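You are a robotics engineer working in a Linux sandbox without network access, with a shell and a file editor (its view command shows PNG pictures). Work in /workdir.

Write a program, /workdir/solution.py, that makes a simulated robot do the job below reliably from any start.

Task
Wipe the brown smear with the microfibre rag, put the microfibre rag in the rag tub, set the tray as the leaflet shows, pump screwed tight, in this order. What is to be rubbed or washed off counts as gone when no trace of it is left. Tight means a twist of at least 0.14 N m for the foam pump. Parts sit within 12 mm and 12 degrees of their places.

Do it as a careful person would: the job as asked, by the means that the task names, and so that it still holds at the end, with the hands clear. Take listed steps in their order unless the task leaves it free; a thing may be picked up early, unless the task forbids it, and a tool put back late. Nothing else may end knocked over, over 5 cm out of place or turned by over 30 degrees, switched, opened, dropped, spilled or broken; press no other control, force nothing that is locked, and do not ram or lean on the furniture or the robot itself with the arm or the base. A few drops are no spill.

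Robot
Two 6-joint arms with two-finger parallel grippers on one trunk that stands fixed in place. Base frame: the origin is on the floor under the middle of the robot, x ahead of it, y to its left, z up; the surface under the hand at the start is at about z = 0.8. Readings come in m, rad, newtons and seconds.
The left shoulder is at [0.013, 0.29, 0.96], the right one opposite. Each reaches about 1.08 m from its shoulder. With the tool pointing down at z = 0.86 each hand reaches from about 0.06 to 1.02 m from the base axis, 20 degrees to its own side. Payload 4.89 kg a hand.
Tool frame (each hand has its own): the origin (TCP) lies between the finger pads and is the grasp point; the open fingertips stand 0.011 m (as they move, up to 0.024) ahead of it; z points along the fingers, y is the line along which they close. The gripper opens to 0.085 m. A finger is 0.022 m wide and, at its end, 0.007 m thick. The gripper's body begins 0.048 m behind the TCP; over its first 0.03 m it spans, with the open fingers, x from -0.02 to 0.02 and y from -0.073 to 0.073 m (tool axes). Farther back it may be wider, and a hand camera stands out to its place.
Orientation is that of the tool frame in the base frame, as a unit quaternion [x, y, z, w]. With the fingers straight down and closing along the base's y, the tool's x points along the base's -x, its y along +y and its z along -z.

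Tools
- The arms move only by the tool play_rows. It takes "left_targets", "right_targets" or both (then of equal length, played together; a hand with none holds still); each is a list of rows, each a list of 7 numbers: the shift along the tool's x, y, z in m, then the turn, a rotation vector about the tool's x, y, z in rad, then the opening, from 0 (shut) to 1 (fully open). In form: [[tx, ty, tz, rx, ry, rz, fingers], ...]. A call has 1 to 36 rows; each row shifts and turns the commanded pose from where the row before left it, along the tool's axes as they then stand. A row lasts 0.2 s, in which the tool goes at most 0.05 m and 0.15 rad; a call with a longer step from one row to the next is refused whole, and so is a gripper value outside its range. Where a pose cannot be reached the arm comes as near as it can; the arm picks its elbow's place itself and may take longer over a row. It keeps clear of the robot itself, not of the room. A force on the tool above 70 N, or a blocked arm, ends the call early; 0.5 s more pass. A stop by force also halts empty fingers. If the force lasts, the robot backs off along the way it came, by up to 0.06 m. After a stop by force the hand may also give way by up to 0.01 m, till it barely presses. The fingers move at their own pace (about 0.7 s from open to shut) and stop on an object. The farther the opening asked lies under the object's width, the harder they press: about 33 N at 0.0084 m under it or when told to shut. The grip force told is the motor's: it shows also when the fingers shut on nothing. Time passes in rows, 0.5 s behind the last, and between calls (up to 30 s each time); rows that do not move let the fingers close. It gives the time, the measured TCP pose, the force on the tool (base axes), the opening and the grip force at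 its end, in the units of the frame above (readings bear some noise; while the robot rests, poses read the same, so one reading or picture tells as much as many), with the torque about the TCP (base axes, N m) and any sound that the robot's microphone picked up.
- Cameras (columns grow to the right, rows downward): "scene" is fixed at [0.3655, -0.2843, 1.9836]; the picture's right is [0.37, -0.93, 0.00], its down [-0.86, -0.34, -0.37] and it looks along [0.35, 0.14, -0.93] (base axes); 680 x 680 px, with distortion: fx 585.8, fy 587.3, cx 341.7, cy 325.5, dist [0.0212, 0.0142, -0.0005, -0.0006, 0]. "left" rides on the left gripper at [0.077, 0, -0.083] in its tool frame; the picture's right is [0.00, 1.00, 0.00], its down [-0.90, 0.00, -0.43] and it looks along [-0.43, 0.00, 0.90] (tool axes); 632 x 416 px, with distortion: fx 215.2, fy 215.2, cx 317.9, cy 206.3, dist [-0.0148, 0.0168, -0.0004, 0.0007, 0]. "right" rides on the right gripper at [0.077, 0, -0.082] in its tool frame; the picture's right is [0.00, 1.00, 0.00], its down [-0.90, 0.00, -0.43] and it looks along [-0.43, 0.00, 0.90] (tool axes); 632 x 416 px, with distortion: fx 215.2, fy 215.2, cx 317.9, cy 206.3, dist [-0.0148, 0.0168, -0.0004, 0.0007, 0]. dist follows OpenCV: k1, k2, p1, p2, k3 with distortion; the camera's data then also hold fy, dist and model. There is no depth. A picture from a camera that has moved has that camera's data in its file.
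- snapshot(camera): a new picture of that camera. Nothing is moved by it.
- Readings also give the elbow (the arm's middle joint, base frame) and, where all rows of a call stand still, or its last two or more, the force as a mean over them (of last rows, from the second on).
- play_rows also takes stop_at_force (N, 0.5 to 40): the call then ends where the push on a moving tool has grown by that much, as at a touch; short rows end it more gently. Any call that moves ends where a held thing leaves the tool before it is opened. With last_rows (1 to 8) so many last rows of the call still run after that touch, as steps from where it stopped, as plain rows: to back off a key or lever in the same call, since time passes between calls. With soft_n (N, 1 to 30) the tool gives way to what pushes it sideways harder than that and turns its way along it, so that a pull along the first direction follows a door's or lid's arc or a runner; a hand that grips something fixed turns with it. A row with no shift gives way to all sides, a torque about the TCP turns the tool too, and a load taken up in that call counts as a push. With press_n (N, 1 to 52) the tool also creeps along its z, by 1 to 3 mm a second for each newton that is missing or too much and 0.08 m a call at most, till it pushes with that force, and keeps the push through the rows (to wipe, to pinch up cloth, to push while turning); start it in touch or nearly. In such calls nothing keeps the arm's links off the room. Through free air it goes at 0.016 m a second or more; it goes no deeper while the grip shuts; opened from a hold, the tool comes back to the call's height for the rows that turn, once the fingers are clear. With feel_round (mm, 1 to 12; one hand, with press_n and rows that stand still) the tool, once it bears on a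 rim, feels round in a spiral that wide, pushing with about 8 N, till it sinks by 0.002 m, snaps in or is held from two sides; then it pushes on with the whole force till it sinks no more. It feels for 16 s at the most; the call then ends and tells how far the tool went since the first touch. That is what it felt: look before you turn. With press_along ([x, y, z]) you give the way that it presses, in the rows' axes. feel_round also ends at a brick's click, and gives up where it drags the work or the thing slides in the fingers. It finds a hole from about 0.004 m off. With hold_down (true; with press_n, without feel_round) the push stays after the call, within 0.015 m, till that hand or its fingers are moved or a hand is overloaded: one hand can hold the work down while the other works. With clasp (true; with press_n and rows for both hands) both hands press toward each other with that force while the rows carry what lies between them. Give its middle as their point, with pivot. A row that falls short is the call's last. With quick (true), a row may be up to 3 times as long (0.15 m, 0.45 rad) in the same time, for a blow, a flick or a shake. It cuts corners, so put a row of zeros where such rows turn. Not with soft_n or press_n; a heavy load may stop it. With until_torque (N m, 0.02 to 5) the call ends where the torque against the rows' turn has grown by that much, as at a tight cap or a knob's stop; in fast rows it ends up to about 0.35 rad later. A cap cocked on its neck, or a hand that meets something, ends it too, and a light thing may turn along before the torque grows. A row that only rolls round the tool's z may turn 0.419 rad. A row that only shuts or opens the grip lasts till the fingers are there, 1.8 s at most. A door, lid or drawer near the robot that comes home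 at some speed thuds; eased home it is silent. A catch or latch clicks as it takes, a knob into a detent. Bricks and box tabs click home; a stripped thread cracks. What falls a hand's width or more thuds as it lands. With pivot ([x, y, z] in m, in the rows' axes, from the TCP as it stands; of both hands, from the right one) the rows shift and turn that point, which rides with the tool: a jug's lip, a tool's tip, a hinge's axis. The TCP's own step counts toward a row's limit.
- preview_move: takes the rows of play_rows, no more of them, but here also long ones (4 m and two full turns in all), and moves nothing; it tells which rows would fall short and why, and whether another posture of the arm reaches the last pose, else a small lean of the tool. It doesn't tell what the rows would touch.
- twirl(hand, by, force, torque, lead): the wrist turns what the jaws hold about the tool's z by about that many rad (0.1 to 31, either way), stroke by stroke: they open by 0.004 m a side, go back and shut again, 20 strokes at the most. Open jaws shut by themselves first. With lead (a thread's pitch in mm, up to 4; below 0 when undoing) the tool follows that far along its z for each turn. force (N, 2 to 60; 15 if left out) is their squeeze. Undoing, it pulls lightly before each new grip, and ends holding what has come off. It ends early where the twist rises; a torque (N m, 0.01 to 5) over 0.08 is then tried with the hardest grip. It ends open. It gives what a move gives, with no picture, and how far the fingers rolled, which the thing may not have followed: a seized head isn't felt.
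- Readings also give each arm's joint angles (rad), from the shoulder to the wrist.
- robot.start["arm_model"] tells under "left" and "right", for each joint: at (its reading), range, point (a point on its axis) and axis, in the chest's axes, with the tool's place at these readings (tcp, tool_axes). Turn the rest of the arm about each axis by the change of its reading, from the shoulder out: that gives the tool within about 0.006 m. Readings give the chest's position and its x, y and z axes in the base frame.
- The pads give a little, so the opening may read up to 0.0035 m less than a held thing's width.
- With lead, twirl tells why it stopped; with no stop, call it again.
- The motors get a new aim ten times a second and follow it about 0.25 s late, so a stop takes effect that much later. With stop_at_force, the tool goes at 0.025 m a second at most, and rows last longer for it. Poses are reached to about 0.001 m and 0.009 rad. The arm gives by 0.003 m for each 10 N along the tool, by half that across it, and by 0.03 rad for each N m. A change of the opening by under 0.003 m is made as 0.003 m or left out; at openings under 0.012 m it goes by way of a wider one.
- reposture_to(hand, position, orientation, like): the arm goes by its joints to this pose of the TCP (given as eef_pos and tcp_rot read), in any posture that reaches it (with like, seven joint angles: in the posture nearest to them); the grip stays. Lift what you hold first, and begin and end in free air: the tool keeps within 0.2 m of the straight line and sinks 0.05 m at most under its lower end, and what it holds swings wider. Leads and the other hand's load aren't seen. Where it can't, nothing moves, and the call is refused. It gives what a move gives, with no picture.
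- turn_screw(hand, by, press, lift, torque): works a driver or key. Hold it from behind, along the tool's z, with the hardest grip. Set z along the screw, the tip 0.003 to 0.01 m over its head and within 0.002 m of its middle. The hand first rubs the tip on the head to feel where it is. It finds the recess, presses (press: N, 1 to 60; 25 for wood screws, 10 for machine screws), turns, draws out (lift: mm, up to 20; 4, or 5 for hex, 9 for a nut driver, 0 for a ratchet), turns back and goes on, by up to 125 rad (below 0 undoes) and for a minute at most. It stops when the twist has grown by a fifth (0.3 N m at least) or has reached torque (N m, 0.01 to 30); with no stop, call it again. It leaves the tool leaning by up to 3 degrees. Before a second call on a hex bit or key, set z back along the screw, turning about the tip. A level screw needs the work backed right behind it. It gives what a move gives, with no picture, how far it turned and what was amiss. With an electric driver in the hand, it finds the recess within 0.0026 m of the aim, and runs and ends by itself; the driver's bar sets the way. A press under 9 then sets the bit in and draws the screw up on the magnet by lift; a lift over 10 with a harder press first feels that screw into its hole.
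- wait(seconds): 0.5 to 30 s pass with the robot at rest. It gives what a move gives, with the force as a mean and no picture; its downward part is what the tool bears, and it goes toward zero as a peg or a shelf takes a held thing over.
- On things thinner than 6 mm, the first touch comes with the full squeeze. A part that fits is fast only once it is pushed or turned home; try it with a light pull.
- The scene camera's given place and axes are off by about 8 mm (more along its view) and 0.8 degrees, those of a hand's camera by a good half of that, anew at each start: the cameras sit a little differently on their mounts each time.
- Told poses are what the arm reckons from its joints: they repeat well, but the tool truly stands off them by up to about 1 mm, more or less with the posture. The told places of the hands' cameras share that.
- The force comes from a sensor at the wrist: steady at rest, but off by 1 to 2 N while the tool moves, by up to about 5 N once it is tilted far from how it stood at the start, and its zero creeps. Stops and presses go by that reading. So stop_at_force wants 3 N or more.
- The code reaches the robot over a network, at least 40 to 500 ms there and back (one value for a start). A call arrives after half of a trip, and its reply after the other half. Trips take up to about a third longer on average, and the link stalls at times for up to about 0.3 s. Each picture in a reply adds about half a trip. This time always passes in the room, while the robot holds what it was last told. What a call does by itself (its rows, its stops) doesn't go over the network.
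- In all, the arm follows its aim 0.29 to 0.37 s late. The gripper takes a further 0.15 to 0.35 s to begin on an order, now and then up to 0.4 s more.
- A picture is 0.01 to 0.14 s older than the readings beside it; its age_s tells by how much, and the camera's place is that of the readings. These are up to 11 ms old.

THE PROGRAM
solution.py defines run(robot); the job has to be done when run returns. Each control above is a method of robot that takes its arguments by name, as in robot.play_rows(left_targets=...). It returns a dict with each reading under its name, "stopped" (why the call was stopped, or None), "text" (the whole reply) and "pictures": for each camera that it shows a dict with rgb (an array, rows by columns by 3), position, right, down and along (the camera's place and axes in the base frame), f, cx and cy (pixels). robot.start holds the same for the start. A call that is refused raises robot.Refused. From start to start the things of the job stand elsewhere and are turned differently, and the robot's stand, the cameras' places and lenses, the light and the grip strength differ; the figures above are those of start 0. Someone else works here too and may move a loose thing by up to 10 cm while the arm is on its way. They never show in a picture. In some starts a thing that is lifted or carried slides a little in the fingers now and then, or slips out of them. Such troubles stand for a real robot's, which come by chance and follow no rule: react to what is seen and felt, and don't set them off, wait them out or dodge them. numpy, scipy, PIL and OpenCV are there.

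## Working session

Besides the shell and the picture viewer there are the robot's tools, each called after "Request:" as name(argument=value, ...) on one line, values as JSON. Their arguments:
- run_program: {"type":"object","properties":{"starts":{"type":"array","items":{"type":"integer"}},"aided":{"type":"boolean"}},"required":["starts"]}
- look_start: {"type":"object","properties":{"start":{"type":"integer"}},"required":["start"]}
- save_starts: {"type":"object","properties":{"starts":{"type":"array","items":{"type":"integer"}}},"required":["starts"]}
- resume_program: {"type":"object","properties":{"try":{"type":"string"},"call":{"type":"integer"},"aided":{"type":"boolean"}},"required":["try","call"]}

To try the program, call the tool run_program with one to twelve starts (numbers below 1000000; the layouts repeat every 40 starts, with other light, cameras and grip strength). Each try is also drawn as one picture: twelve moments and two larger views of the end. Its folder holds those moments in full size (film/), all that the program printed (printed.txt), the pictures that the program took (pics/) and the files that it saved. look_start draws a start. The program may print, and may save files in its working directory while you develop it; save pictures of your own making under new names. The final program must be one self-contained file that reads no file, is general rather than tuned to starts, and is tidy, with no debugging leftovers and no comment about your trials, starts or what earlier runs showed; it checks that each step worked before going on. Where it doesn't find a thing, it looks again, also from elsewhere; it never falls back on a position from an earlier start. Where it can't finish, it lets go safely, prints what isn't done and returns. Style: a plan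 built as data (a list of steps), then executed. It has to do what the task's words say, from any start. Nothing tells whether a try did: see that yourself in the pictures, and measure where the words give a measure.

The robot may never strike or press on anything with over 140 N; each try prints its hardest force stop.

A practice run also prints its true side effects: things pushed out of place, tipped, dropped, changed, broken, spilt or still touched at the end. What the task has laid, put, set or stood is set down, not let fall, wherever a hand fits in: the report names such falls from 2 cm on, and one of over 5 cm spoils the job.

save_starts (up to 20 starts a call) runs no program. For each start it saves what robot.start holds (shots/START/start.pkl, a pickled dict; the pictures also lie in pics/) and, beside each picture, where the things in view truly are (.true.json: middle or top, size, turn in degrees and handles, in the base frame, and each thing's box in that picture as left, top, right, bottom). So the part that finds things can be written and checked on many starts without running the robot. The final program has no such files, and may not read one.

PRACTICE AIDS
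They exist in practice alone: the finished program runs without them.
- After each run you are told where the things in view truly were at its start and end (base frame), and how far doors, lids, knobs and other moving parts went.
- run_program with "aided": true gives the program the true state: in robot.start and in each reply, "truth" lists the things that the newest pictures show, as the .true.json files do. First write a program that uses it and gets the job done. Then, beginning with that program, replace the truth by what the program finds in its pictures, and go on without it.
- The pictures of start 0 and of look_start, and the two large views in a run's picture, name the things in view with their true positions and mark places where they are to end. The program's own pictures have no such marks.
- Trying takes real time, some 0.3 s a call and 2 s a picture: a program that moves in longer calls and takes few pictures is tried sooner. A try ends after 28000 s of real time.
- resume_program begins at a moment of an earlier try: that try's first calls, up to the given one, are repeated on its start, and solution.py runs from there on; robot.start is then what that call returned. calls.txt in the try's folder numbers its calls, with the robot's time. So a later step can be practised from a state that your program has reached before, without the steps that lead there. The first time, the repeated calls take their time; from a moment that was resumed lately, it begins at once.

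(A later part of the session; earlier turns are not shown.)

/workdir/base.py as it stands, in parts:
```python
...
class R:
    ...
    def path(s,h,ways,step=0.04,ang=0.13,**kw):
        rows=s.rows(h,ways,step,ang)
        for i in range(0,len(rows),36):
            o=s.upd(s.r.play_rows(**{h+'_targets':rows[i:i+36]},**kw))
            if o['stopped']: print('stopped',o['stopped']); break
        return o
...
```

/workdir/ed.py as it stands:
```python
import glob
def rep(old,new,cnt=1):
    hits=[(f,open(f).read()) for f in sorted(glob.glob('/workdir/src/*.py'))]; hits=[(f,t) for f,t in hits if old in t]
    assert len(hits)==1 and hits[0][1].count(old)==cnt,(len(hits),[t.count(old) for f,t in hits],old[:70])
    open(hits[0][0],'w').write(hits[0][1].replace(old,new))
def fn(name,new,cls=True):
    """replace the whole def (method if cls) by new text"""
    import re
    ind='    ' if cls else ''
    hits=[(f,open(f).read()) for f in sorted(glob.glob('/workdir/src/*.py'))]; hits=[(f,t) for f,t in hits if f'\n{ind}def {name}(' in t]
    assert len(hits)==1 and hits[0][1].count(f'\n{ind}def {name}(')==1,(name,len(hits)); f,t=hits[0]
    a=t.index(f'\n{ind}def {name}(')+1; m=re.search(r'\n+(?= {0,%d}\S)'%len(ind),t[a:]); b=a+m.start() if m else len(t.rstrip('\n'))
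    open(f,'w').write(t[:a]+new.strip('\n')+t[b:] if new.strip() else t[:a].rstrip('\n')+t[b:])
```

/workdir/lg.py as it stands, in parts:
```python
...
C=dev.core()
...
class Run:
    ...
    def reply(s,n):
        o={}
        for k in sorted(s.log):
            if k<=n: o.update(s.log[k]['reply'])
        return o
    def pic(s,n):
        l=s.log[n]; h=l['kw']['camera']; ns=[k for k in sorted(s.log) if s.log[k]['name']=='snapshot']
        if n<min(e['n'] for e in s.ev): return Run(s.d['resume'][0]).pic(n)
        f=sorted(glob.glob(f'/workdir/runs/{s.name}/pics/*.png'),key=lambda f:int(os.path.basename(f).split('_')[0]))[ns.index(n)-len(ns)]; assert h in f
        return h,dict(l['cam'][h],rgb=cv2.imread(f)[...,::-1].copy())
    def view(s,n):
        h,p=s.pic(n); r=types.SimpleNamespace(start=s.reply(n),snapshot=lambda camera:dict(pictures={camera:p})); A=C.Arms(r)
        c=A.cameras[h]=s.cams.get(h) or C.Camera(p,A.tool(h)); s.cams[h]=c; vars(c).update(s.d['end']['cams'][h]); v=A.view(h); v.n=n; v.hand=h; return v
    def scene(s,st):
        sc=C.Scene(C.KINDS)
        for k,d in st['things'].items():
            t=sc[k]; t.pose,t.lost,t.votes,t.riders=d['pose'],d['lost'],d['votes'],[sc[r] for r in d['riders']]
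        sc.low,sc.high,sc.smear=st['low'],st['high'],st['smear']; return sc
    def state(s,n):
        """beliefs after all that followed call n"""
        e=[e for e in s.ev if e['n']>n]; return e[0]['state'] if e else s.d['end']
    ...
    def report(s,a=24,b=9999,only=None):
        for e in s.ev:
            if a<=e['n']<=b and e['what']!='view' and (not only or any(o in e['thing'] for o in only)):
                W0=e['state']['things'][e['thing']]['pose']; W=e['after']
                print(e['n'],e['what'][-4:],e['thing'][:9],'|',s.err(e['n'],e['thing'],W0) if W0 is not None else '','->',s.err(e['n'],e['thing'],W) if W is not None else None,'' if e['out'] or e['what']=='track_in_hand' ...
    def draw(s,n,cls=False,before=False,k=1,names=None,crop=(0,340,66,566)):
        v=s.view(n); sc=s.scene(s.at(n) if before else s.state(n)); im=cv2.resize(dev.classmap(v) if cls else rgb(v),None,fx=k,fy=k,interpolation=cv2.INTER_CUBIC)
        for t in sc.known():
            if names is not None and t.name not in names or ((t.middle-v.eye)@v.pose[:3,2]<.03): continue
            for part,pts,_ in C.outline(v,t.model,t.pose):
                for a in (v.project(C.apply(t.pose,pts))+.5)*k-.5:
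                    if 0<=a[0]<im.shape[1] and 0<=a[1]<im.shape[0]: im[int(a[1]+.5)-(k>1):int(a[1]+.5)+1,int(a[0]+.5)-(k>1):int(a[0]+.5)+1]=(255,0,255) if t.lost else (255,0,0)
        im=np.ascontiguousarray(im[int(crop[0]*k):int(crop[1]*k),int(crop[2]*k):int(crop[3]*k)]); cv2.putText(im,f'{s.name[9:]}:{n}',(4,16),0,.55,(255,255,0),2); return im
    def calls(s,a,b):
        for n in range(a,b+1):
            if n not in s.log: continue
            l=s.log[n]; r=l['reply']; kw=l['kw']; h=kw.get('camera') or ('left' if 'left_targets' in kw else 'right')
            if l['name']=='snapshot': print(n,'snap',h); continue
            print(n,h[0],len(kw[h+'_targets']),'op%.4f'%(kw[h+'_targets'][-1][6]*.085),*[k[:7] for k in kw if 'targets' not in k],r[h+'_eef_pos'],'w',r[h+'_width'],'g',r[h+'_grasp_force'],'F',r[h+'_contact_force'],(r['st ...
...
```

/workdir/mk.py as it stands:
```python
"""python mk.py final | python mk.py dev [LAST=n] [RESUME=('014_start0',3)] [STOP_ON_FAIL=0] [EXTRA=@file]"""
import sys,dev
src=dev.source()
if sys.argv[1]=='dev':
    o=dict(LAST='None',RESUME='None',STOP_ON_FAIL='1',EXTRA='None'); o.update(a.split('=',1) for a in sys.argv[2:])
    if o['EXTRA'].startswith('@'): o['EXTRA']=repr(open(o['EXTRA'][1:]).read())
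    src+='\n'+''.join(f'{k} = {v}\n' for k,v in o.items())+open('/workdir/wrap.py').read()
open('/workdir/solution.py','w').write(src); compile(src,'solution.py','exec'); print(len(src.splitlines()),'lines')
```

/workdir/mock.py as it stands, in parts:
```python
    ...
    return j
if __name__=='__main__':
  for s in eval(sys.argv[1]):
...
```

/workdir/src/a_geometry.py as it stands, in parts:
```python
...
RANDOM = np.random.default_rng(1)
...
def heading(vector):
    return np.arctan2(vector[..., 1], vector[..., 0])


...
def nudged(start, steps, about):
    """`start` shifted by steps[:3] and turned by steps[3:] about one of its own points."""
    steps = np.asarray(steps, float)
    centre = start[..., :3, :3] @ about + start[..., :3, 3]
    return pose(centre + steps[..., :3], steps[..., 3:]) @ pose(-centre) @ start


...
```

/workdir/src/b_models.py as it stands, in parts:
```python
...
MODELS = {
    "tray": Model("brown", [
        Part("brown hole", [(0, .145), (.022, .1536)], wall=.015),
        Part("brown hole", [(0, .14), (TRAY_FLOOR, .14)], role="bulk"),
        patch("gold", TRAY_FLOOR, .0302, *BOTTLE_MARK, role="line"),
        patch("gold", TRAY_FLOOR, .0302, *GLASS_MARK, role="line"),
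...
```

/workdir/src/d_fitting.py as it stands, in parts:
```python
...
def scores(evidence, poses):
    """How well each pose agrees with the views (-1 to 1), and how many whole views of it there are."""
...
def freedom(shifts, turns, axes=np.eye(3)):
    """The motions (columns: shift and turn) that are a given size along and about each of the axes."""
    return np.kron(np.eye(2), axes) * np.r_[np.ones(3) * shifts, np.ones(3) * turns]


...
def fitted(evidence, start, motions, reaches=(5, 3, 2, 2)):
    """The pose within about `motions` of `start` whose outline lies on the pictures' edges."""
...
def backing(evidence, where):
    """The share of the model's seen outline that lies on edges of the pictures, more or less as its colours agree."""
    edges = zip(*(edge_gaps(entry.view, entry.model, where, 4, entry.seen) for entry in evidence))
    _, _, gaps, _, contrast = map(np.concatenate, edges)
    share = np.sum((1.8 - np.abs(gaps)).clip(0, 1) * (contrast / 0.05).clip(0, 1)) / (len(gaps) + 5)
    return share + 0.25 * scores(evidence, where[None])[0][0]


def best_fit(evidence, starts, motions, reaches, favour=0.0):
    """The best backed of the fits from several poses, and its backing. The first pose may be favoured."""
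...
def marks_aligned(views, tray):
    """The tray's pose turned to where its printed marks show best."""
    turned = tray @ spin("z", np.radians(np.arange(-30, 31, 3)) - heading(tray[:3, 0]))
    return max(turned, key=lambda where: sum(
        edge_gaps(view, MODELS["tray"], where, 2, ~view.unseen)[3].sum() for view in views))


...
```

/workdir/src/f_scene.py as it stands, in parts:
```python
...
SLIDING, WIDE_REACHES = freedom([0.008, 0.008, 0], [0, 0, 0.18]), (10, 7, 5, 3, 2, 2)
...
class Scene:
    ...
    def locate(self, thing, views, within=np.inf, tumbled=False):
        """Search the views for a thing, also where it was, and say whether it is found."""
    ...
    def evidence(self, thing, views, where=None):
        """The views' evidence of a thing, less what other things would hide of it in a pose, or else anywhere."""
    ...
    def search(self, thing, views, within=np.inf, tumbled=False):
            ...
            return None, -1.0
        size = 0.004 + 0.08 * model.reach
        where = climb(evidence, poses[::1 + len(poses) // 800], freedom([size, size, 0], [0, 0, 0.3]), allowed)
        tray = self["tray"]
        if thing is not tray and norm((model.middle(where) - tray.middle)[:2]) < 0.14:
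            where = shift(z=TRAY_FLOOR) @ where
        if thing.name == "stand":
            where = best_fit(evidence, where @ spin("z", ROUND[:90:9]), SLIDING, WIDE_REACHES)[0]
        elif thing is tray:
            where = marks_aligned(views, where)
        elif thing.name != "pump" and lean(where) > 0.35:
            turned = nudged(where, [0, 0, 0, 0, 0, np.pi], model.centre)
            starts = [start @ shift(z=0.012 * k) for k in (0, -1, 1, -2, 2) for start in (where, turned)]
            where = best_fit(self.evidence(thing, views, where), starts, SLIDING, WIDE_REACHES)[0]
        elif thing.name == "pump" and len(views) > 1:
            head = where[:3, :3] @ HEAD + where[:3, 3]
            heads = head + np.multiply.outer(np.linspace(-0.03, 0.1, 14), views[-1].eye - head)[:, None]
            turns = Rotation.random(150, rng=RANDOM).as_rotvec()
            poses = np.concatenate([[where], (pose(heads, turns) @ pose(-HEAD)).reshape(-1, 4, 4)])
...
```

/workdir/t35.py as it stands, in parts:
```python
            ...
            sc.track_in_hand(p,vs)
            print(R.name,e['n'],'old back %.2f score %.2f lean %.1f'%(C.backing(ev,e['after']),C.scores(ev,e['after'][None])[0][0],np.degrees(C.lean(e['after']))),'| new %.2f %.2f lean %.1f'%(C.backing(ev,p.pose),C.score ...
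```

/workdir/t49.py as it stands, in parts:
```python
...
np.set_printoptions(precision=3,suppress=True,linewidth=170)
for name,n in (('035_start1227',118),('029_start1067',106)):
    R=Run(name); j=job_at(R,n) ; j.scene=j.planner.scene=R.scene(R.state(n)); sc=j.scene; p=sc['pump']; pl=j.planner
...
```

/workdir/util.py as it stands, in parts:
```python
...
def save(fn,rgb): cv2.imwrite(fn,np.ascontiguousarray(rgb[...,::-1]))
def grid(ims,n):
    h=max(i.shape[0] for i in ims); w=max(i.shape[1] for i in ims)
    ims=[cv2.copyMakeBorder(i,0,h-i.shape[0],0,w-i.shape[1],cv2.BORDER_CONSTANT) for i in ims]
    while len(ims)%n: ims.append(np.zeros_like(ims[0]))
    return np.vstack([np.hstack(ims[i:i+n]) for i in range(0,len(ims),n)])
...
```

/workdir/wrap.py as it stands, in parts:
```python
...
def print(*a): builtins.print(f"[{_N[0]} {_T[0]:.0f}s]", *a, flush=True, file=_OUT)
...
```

```bash
cd /workdir && export OMP_NUM_THREADS=1; cat > t51.py <<'E'
from lg import *
import glob,time
def setup(name):
    R=Run(name); e=[e for e in R.ev if e['what']=='locate' and e['thing']=='leaflet'][1]
    ns=[n for n in R.log if R.log[n]['name']=='snapshot' and n<=e['n']]; sc=R.scene(e['state'])
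    T=[t for t in R.reply(0).get('truth') or [] if 'smear' in t['name']]; sm=np.array(T[0].get('middle') or T[0]['centre'])[:2]
    return R,e,sc,[R.view(n) for n in ns],sm
def f(W,sm): return f"{(W[0,3]-sm[0])*1000:.0f},{(W[1,3]-sm[1])*1000:.0f},{np.degrees(C.heading(W[:3,0])):.1f}"
if __name__=='__main__':
  for name in ('035_start1227','028_start1042','024_start1016','030_start1106','027_start1037','028_start1062','035_start1220','031_start1224'):
    R,e,sc,views,sm=setup(name); t=sc['leaflet']; W=e['after']; ev=sc.evidence(t,views,W); t0=time.time()
    starts=[C.nudged(W,[dx,0,0,0,0,a],t.model.centre) for dx in (-.02,0,.02) for a in (-.16,-.08,0,.08,.16)]
    fits=[C.fitted(ev,s,C.SLIDING,C.WIDE_REACHES) for s in starts]; b=[C.backing(ev,w) for w in fits]
    print(name,'was',f(W,sm),round(C.backing(ev,W),2),'score %.2f'%C.scores(ev,W[None])[0][0],'|',' '.join(f"{f(fits[k],sm)}:{b[k]:.2f}/{C.scores(ev,fits[k][None])[0][0]:.2f}" for k in np.argsort(b)[::-1][:5]),f'{time.time()-t0:.0f}s')
  R=Run('035_start1227'); ns=[n for n in R.log if R.log[n]['name']=='snapshot'][:10]
  R.state=lambda n:R.d['end']
  save('v/a.png',grid([R.draw(n,names=['leaflet'],crop=(0,416,0,632),k=.75) for n in ns[:9]],3))
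E
python t51.py
```

```text
035_start1227 was 238,-301,-9.3 0.31 score 0.42 | 267,-304,0.3:0.79/0.45 244,-312,-1.1:0.45/0.42 235,-308,-4.0:0.35/0.41 257,-299,-9.0:0.33/0.35 261,-311,-2.5:0.33/0.40 2s
028_start1042 was 254,-302,-9.0 0.88 score 0.52 | 254,-301,-9.0:0.89/0.53 255,-302,-8.8:0.89/0.53 255,-302,-8.8:0.89/0.53 255,-302,-8.8:0.88/0.53 260,-304,-7.2:0.47/0.47 2s
024_start1016 was 273,-240,-10.8 0.31 score 0.46 | 292,-264,-0.6:0.95/0.47 292,-264,-0.6:0.95/0.47 291,-264,-0.6:0.94/0.47 282,-255,-4.3:0.44/0.45 280,-250,-6.7:0.37/0.46 2s
030_start1106 was 271,-254,-7.5 0.38 score 0.49 | 281,-267,-3.0:0.92/0.52 281,-267,-3.0:0.92/0.51 281,-268,-3.0:0.92/0.51 281,-267,-3.0:0.92/0.51 281,-268,-3.0:0.92/0.51 1s
027_start1037 was 247,-241,-8.7 0.41 score 0.50 | 261,-251,-3.0:0.97/0.52 261,-251,-3.1:0.97/0.52 261,-251,-3.0:0.97/0.52 261,-251,-2.9:0.96/0.52 261,-251,-3.1:0.96/0.52 1s
028_start1062 was 258,-361,6.9 0.89 score 0.49 | 258,-361,6.8:0.89/0.49 258,-361,6.9:0.88/0.48 258,-361,6.9:0.88/0.48 258,-361,6.9:0.88/0.48 260,-362,7.5:0.76/0.48 1s
035_start1220 was 267,-300,-5.4 0.41 score 0.48 | 278,-304,-1.8:0.90/0.52 277,-304,-1.7:0.89/0.52 277,-304,-1.6:0.89/0.52 277,-304,-1.7:0.88/0.52 277,-303,-2.2:0.86/0.51 1s
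031_start1224 was 270,-298,4.2 0.87 score 0.51 | 270,-297,4.2:0.87/0.50 270,-297,4.2:0.87/0.50 270,-297,4.2:0.86/0.51 254,-302,4.5:0.44/0.45 259,-296,1.8:0.40/0.47 2s
```

View /workdir/v/a.png

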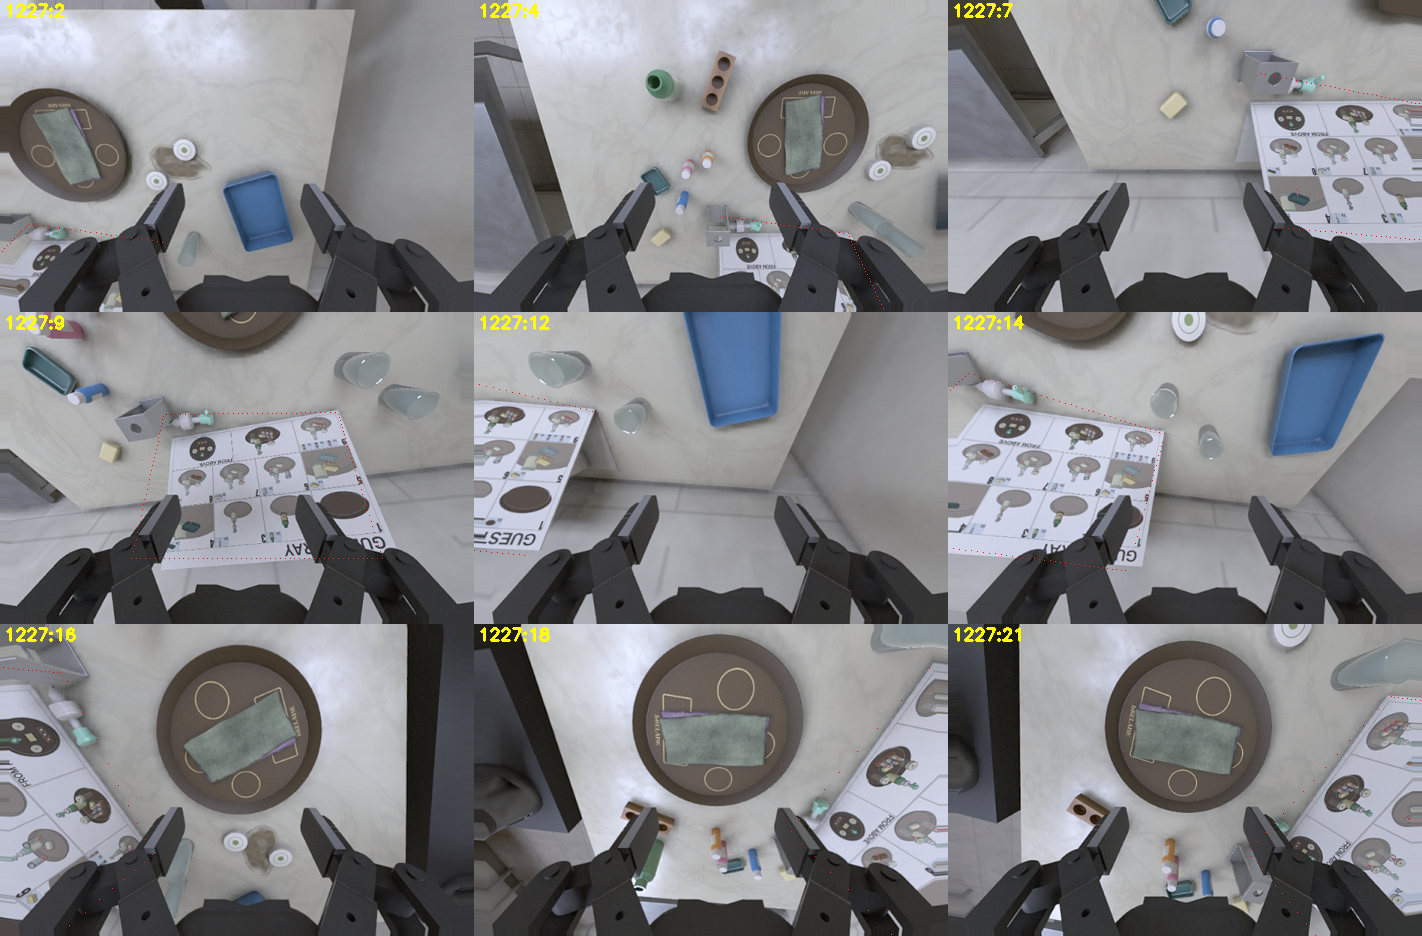

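```bash
cd /workdir && export OMP_NUM_THREADS=1; python - <<'E'
from ed import *
rep("""        elif thing is tray:
            where = marks_aligned(views, where)
""","""        elif thing.name == "leaflet":
            shakes = RANDOM.normal(size=(60, 6)) @ freedom([0.02, 0.01, 0], [0, 0, 0.1]).T
            where = best_fit(evidence, [where, *nudged(where, shakes, model.centre)], SLIDING, WIDE_REACHES)[0]
        elif thing is tray:
            where = marks_aligned(views, where)
""")
E
cat > t52.py <<'E'
from t51 import *
ds=[d[5:] for d in sorted(glob.glob('runs/0[23]*_start*')) if os.path.exists(d+'/log.pkl') and d[5:8]>='024']
for name in ds[int(sys.argv[1])::2]:
    R,e,sc,views,sm=setup(name); t=sc['leaflet']; t0=time.process_time(); t.pose=None; t.lost=True
    sc.locate(t,views[:6]); sc.locate(t,views); ev=sc.evidence(t,views,t.pose); dt=time.process_time()-t0
    st=R.state(e['n']); s2=R.scene(st); o=[]
    for k in ('tub','stand','tray'):
        x=s2[k]; o.append(f"{k} {C.backing(s2.evidence(x,views,x.pose),x.pose):.2f}")
    print(int(name.split('start')[1])%40,name[:3],f(t.pose,sm),f'{C.backing(ev,t.pose):.2f} {dt:.0f}s',*o,flush=True)
E
(python t52.py 0 > m0.txt 2>&1 &); timeout 560 python t52.py 1 > m1.txt 2>&1; sleep 15; cat m0.txt m1.txt | sort -n | awk '{printf "%s %s:%s b%s %s t%s s%s | ", $1,$2,$3,$4,$5,$7,$9; if (NR%3==0) print ""}'
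```

```text
0 029:276,-326,1.5 b0.89 5s t1.11 s0.78 | 1 029:269,-338,-1.9 b0.91 4s t1.19 s0.85 | 1 030:269,-338,-1.8 b0.90 4s t1.17 s0.91 | 
2 028:255,-302,-8.8 b0.89 5s t1.12 s0.74 | 3 028:279,-285,-0.3 b0.86 4s t1.09 s0.83 | 3 030:279,-286,-0.1 b0.88 6s t1.14 s0.86 | 
4 024:268,-268,0.8 b0.87 4s t1.17 s0.79 | 4 031:266,-269,0.5 b0.83 4s t1.15 s0.74 | 5 029:272,-292,-2.2 b0.86 4s t1.12 s0.83 | 
6 028:280,-232,-1.0 b0.94 3s t1.16 s0.87 | 6 030:280,-233,-1.1 b0.85 4s t1.11 s0.90 | 7 029:254,-248,1.2 b0.85 3s t1.15 s0.80 | 
8 024:277,-348,0.5 b0.92 4s t1.10 s0.81 | 8 031:277,-348,0.5 b0.92 4s t1.16 s0.79 | 9 025:270,-283,0.8 b0.82 4s t1.16 s0.69 | 
9 027:271,-282,0.8 b0.84 4s t1.10 s0.74 | 10 029:277,-283,0.7 b0.86 5s t1.14 s0.86 | 11 024:285,-284,1.0 b0.86 5s t1.10 s0.80 | 
11 031:285,-284,1.0 b0.87 5s t1.18 s0.80 | 12 028:276,-279,-2.7 b0.84 4s t1.16 s0.82 | 13 024:280,-285,1.1 b0.92 4s t1.12 s0.75 | 
13 031:280,-285,1.3 b0.99 5s t1.15 s0.63 | 13 035:280,-284,1.3 b0.99 5s t1.15 s0.65 | 14 024:286,-231,-1.6 b0.88 4s t1.16 s0.79 | 
14 035:287,-232,-1.4 b0.89 5s t1.13 s0.77 | 15 024:283,-289,-1.4 b0.73 3s t1.12 s0.89 | 15 031:282,-289,-1.6 b0.83 4s t1.11 s0.83 | 
16 024:292,-264,-0.6 b0.95 5s t1.09 s0.81 | 16 035:293,-264,-0.6 b0.95 5s t1.12 s0.88 | 17 028:273,-292,-1.3 b0.88 5s t1.11 s0.69 | 
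17 029:273,-292,-1.4 b0.88 4s t1.11 s0.71 | 18 024:269,-286,2.1 b0.93 4s t1.07 s0.71 | 18 035:269,-286,2.1 b0.89 4s t1.18 s0.71 | 
19 024:283,-267,-0.9 b0.89 5s t1.14 s0.72 | 19 031:284,-268,-0.8 b0.90 4s t1.17 s0.72 | 20 024:277,-304,-1.8 b0.89 3s t1.12 s0.78 | 
20 035:277,-304,-1.7 b0.89 4s t1.09 s0.68 | 21 028:279,-304,-0.5 b0.84 6s t1.14 s0.74 | 22 028:258,-361,6.9 b0.88 5s t1.18 s0.76 | 
23 024:272,-245,-0.7 b0.95 4s t1.13 s0.82 | 23 035:272,-245,-0.9 b0.98 3s t1.17 s0.85 | 24 026:270,-297,4.5 b0.85 3s t1.17 s0.86 | 
24 031:270,-297,4.2 b0.87 5s t1.14 s0.77 | 25 026:288,-270,1.2 b1.02 4s t1.14 s0.82 | 26 028:281,-266,-2.9 b0.91 3s t1.13 s0.82 | 
26 030:281,-268,-3.0 b0.92 6s t1.15 s0.82 | 27 029:268,-304,0.5 b0.80 5s t1.16 s0.75 | 28 026:270,-268,0.2 b0.90 4s t1.16 s0.85 | 
28 027:270,-268,0.0 b0.92 5s t1.15 s0.86 | 28 030:271,-268,0.1 b0.94 4s t1.17 s0.73 | 29 026:290,-292,-0.9 b0.95 3s t1.18 s0.79 | 
30 026:274,-333,3.0 b0.92 4s t1.10 s0.87 | 31 026:289,-336,-0.1 b0.85 3s t1.13 s0.79 | 32 026:255,-279,-1.1 b0.85 5s t1.08 s0.78 | 
32 029:255,-278,-1.0 b0.87 3s t1.04 s0.78 | 32 030:255,-278,-1.7 b0.86 5s t1.13 s0.75 | 33 026:251,-288,1.2 b0.91 4s t1.12 s0.85 | 
34 027:290,-312,-0.5 b1.02 3s t1.08 s0.74 | 34 030:291,-313,-0.6 b0.92 5s t1.09 s0.74 | 35 027:277,-292,-1.7 b0.84 4s t1.07 s0.76 | 
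36 027:267,-289,0.8 b0.83 4s t1.10 s0.44 | 36 035:267,-288,0.7 b0.81 5s t1.11 s0.81 | 37 027:261,-251,-3.0 b0.97 3s t1.14 s0.80 | 
38 027:274,-212,-0.7 b0.92 4s t1.14 s0.93 | 39 027:268,-298,-3.4 b0.96 4s t1.06 s0.79 | 39 030:268,-299,-3.5 b0.93 5s t1.08 s0.82 | 
39 031:268,-299,-3.5 b0.91 5s t1.12 s0.82 | 
```

```bash
cd /workdir && export OMP_NUM_THREADS=1; python - <<'E'
from ed import *
rep("""        elif thing.name == "leaflet":
            shakes = RANDOM.normal(size=(60, 6)) @ freedom([0.02, 0.01, 0], [0, 0, 0.1]).T
""","""        if thing.name in ("stand", "leaflet"):
            shakes = 0.6 * RANDOM.normal(size=(60, 6)) @ freedom([size, size, 0], [0, 0, 0.17]).T
""")
E
cat > t53.py <<'E'
from t51 import *
for name in sys.argv[1:]:
    R,e,sc,views,sm=setup(name); o=[]
    for rep in range(2):
      sc=R.scene(e['state'])
      for k in ('leaflet','stand'):
        t=sc[k]; t0=time.process_time(); t.pose=None; t.lost=True
        if k=='leaflet': sc.locate(t,views[:6])
        sc.locate(t,views); o.append(f"{f(t.pose,sm)} b{C.backing(sc.evidence(t,views,t.pose),t.pose):.2f} {time.process_time()-t0:.0f}s")
    print(name,*o,sep=' | ',flush=True)
E
(python t53.py 035_start1227 027_start1036 024_start1016 031_start1213 025_start1009 028_start1057 > m0.txt 2>&1 &); python t53.py 030_start1106 027_start1037 035_start1220 028_start1043 028_start1062 028_start1042; sleep 10; cat m0.txt
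cat > t54.py <<'E'
from lg import *
R=Run('035_start1220'); R.report(325,362); R.calls(338,356)
E
python t54.py | cut -c1-120
```

```text
030_start1106 | 281,-268,-3.0 b0.92 5s | 195,-521,179.5 b0.83 34s | 281,-268,-3.0 b0.92 5s | 195,-521,179.5 b0.83 30s
027_start1037 | 261,-251,-3.0 b0.97 4s | 195,-520,-179.6 b0.80 22s | 261,-251,-3.0 b0.97 4s | 195,-520,179.9 b0.79 23s
035_start1220 | 277,-304,-1.7 b0.89 4s | 195,-519,-179.6 b0.74 24s | 277,-304,-1.7 b0.89 4s | 195,-520,-179.4 b0.74 23s
028_start1043 | 279,-285,-0.3 b0.86 6s | 195,-519,-179.6 b0.81 28s | 279,-285,-0.3 b0.86 6s | 195,-519,-179.5 b0.81 36s
028_start1062 | 258,-361,6.9 b0.88 6s | 130,-546,142.7 b0.76 42s | 258,-361,6.9 b0.88 6s | 130,-546,142.5 b0.76 41s
028_start1042 | 255,-302,-8.8 b0.89 6s | 149,-544,164.9 b0.75 38s | 255,-302,-8.8 b0.89 7s | 149,-544,165.2 b0.75 40s
035_start1227 | 267,-304,0.4 b0.82 11s | 194,-521,1.0 b0.77 33s | 267,-304,0.4 b0.82 13s | 194,-521,0.8 b0.76 29s
027_start1036 | 267,-289,0.8 b0.83 4s | 195,-520,179.4 b0.72 23s | 267,-289,0.8 b0.83 4s | 195,-520,179.3 b0.72 23s
024_start1016 | 292,-264,-0.6 b0.95 4s | 196,-519,-179.6 b0.77 23s | 292,-264,-0.6 b0.95 4s | 196,-519,-179.5 b0.77 22s
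031_start1213 | 280,-285,1.3 b0.98 7s | 195,-520,179.3 b0.70 37s | 280,-285,1.3 b0.99 7s | 195,-521,180.0 b0.70 38s
025_start1009 | 270,-283,0.8 b0.82 7s | 195,-519,-0.4 b0.72 40s | 270,-283,0.8 b0.82 7s | 195,-519,-0.6 b0.72 43s
326 hand orange mi | 0.2,0.1,0.2 1d -> 0.5,-0.2,0.2 3d 
326 rack block | 0.2,0.9,0.0 1d -> 0.1,0.8,0.0 1d 
331 rack orange mi | 0.4,0.7,0.0 3d -> 0.8,0.1,0.0 3d 
333 rack blue mini | -1.7,-0.5,0.0 3d -> -0.0,0.5,0.0 1d 
335 rack blue mini | -0.0,0.5,0.0 1d -> -0.1,0.3,0.0 1d 
340 hand blue mini | 0.7,0.3,-0.9 1d -> 1.0,0.2,-0.9 1d 
342 hand blue mini | -0.7,0.2,-0.8 1d -> -0.8,0.3,-0.8 1d 
342 rack block | 0.1,0.8,0.0 1d -> -2.5,-2.7,0.0 1d 
357 rack blue mini | -2.5,-1.7,0.0 2d -> -0.3,0.4,0.0 2d 
359 rack pink mini | -0.2,-0.7,0.0 14d -> -0.2,0.1,0.0 2d 
361 rack pink mini | -0.2,0.1,0.0 2d -> 0.5,-0.2,0.0 2d 
338 r 1 op0.0180 [0.7941, -0.6239, 0.8656] w 0.0268 g 27.3 F [-0.6, 0.3, 1.0] 
339 r 3 op0.0180 [0.7938, -0.6237, 0.9051] w 0.0268 g 27.5 F [-0.5, 0.1, 0.0] 
340 snap right
341 r 13 op0.0180 [0.6252, -0.1624, 0.9182] w 0.0268 g 27.3 F [-1.2, 0.4, 0.3] 
342 snap right
343 r 3 op0.0180 [0.623, -0.1666, 0.9024] w 0.0268 g 27.4 F [-1.1, 0.0, 0.3] 
344 r 19 op0.0180 stop_at [0.6233, -0.1668, 0.8936] w 0.0268 g 27.5 F [-0.8, 0.2, 2.0] stopped in row 7 (right hand): th
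345 r 3 op0.0180 [0.6241, -0.1664, 0.8986] w 0.0268 g 26.5 F [-0.6, 0.0, 0.1] 
346 r 19 op0.0180 stop_at [0.6239, -0.1667, 0.8936] w 0.0268 g 27.1 F [-0.7, 0.5, 1.1] stopped in row 5 (right hand): th
347 r 3 op0.0180 [0.6209, -0.1666, 0.899] w 0.0268 g 28.0 F [-0.7, 0.3, 0.5] 
348 r 20 op0.0180 stop_at [0.6213, -0.1665, 0.8938] w 0.0268 g 27.3 F [-0.9, 0.2, 1.0] stopped in row 5 (right hand): th
349 r 3 op0.0180 [0.6216, -0.1647, 0.8982] w 0.0268 g 27.6 F [-1.0, 0.0, 0.1] 
350 r 19 op0.0180 stop_at [0.6221, -0.1644, 0.8938] w 0.0268 g 28.2 F [-0.5, -0.2, 1.2] stopped in row 5 (right hand): t
351 r 3 op0.0180 [0.6219, -0.1685, 0.899] w 0.0268 g 27.2 F [-1.1, 0.5, 0.2] 
352 r 20 op0.0180 stop_at [0.6223, -0.1685, 0.8937] w 0.0268 g 27.5 F [-1.0, -0.1, 1.4] stopped in row 5 (right hand): t
353 r 3 op0.0180 [0.6246, -0.1643, 0.8985] w 0.0268 g 27.1 F [-1.2, 0.1, -0.4] 
354 r 19 op0.0180 stop_at [0.6247, -0.1646, 0.8745] w 0.0268 g 27.7 F [-0.3, 0.7, 1.5] stopped in row 15 (right hand): t
355 r 1 op0.0528 [0.6247, -0.1647, 0.8746] w 0.0524 g 0.0 F [-0.8, 0.3, 0.8] 
356 r 4 op0.0528 [0.6245, -0.1646, 0.9594] w 0.0524 g 0.0 F [-1.1, -0.1, 0.4] 
```

```bash
cd /workdir && export OMP_NUM_THREADS=1; python - <<'E'
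from ed import *
rep("shakes = 0.6 * RANDOM.normal(size=(60, 6)) @","shakes = 0.6 * RANDOM.normal(size=(int(200 * model.reach), 6)) @")
E
python t53.py 035_start1227 027_start1036; python -c "
from lg import *
print(C.MODELS['leaflet'].reach,C.MODELS['stand'].reach)"; python mk.py dev STOP_ON_FAIL=0
```

```text
035_start1227 | 267,-304,0.4 b0.82 10s | 194,-521,0.8 b0.77 9s | 267,-304,0.4 b0.82 9s | 194,-521,0.6 b0.76 9s
027_start1036 | 267,-289,0.8 b0.83 4s | 195,-520,178.9 b0.73 8s | 267,-289,0.8 b0.83 3s | 195,-521,179.4 b0.73 9s
0.2672206169481634 0.06585072621317571
2307 lines
```

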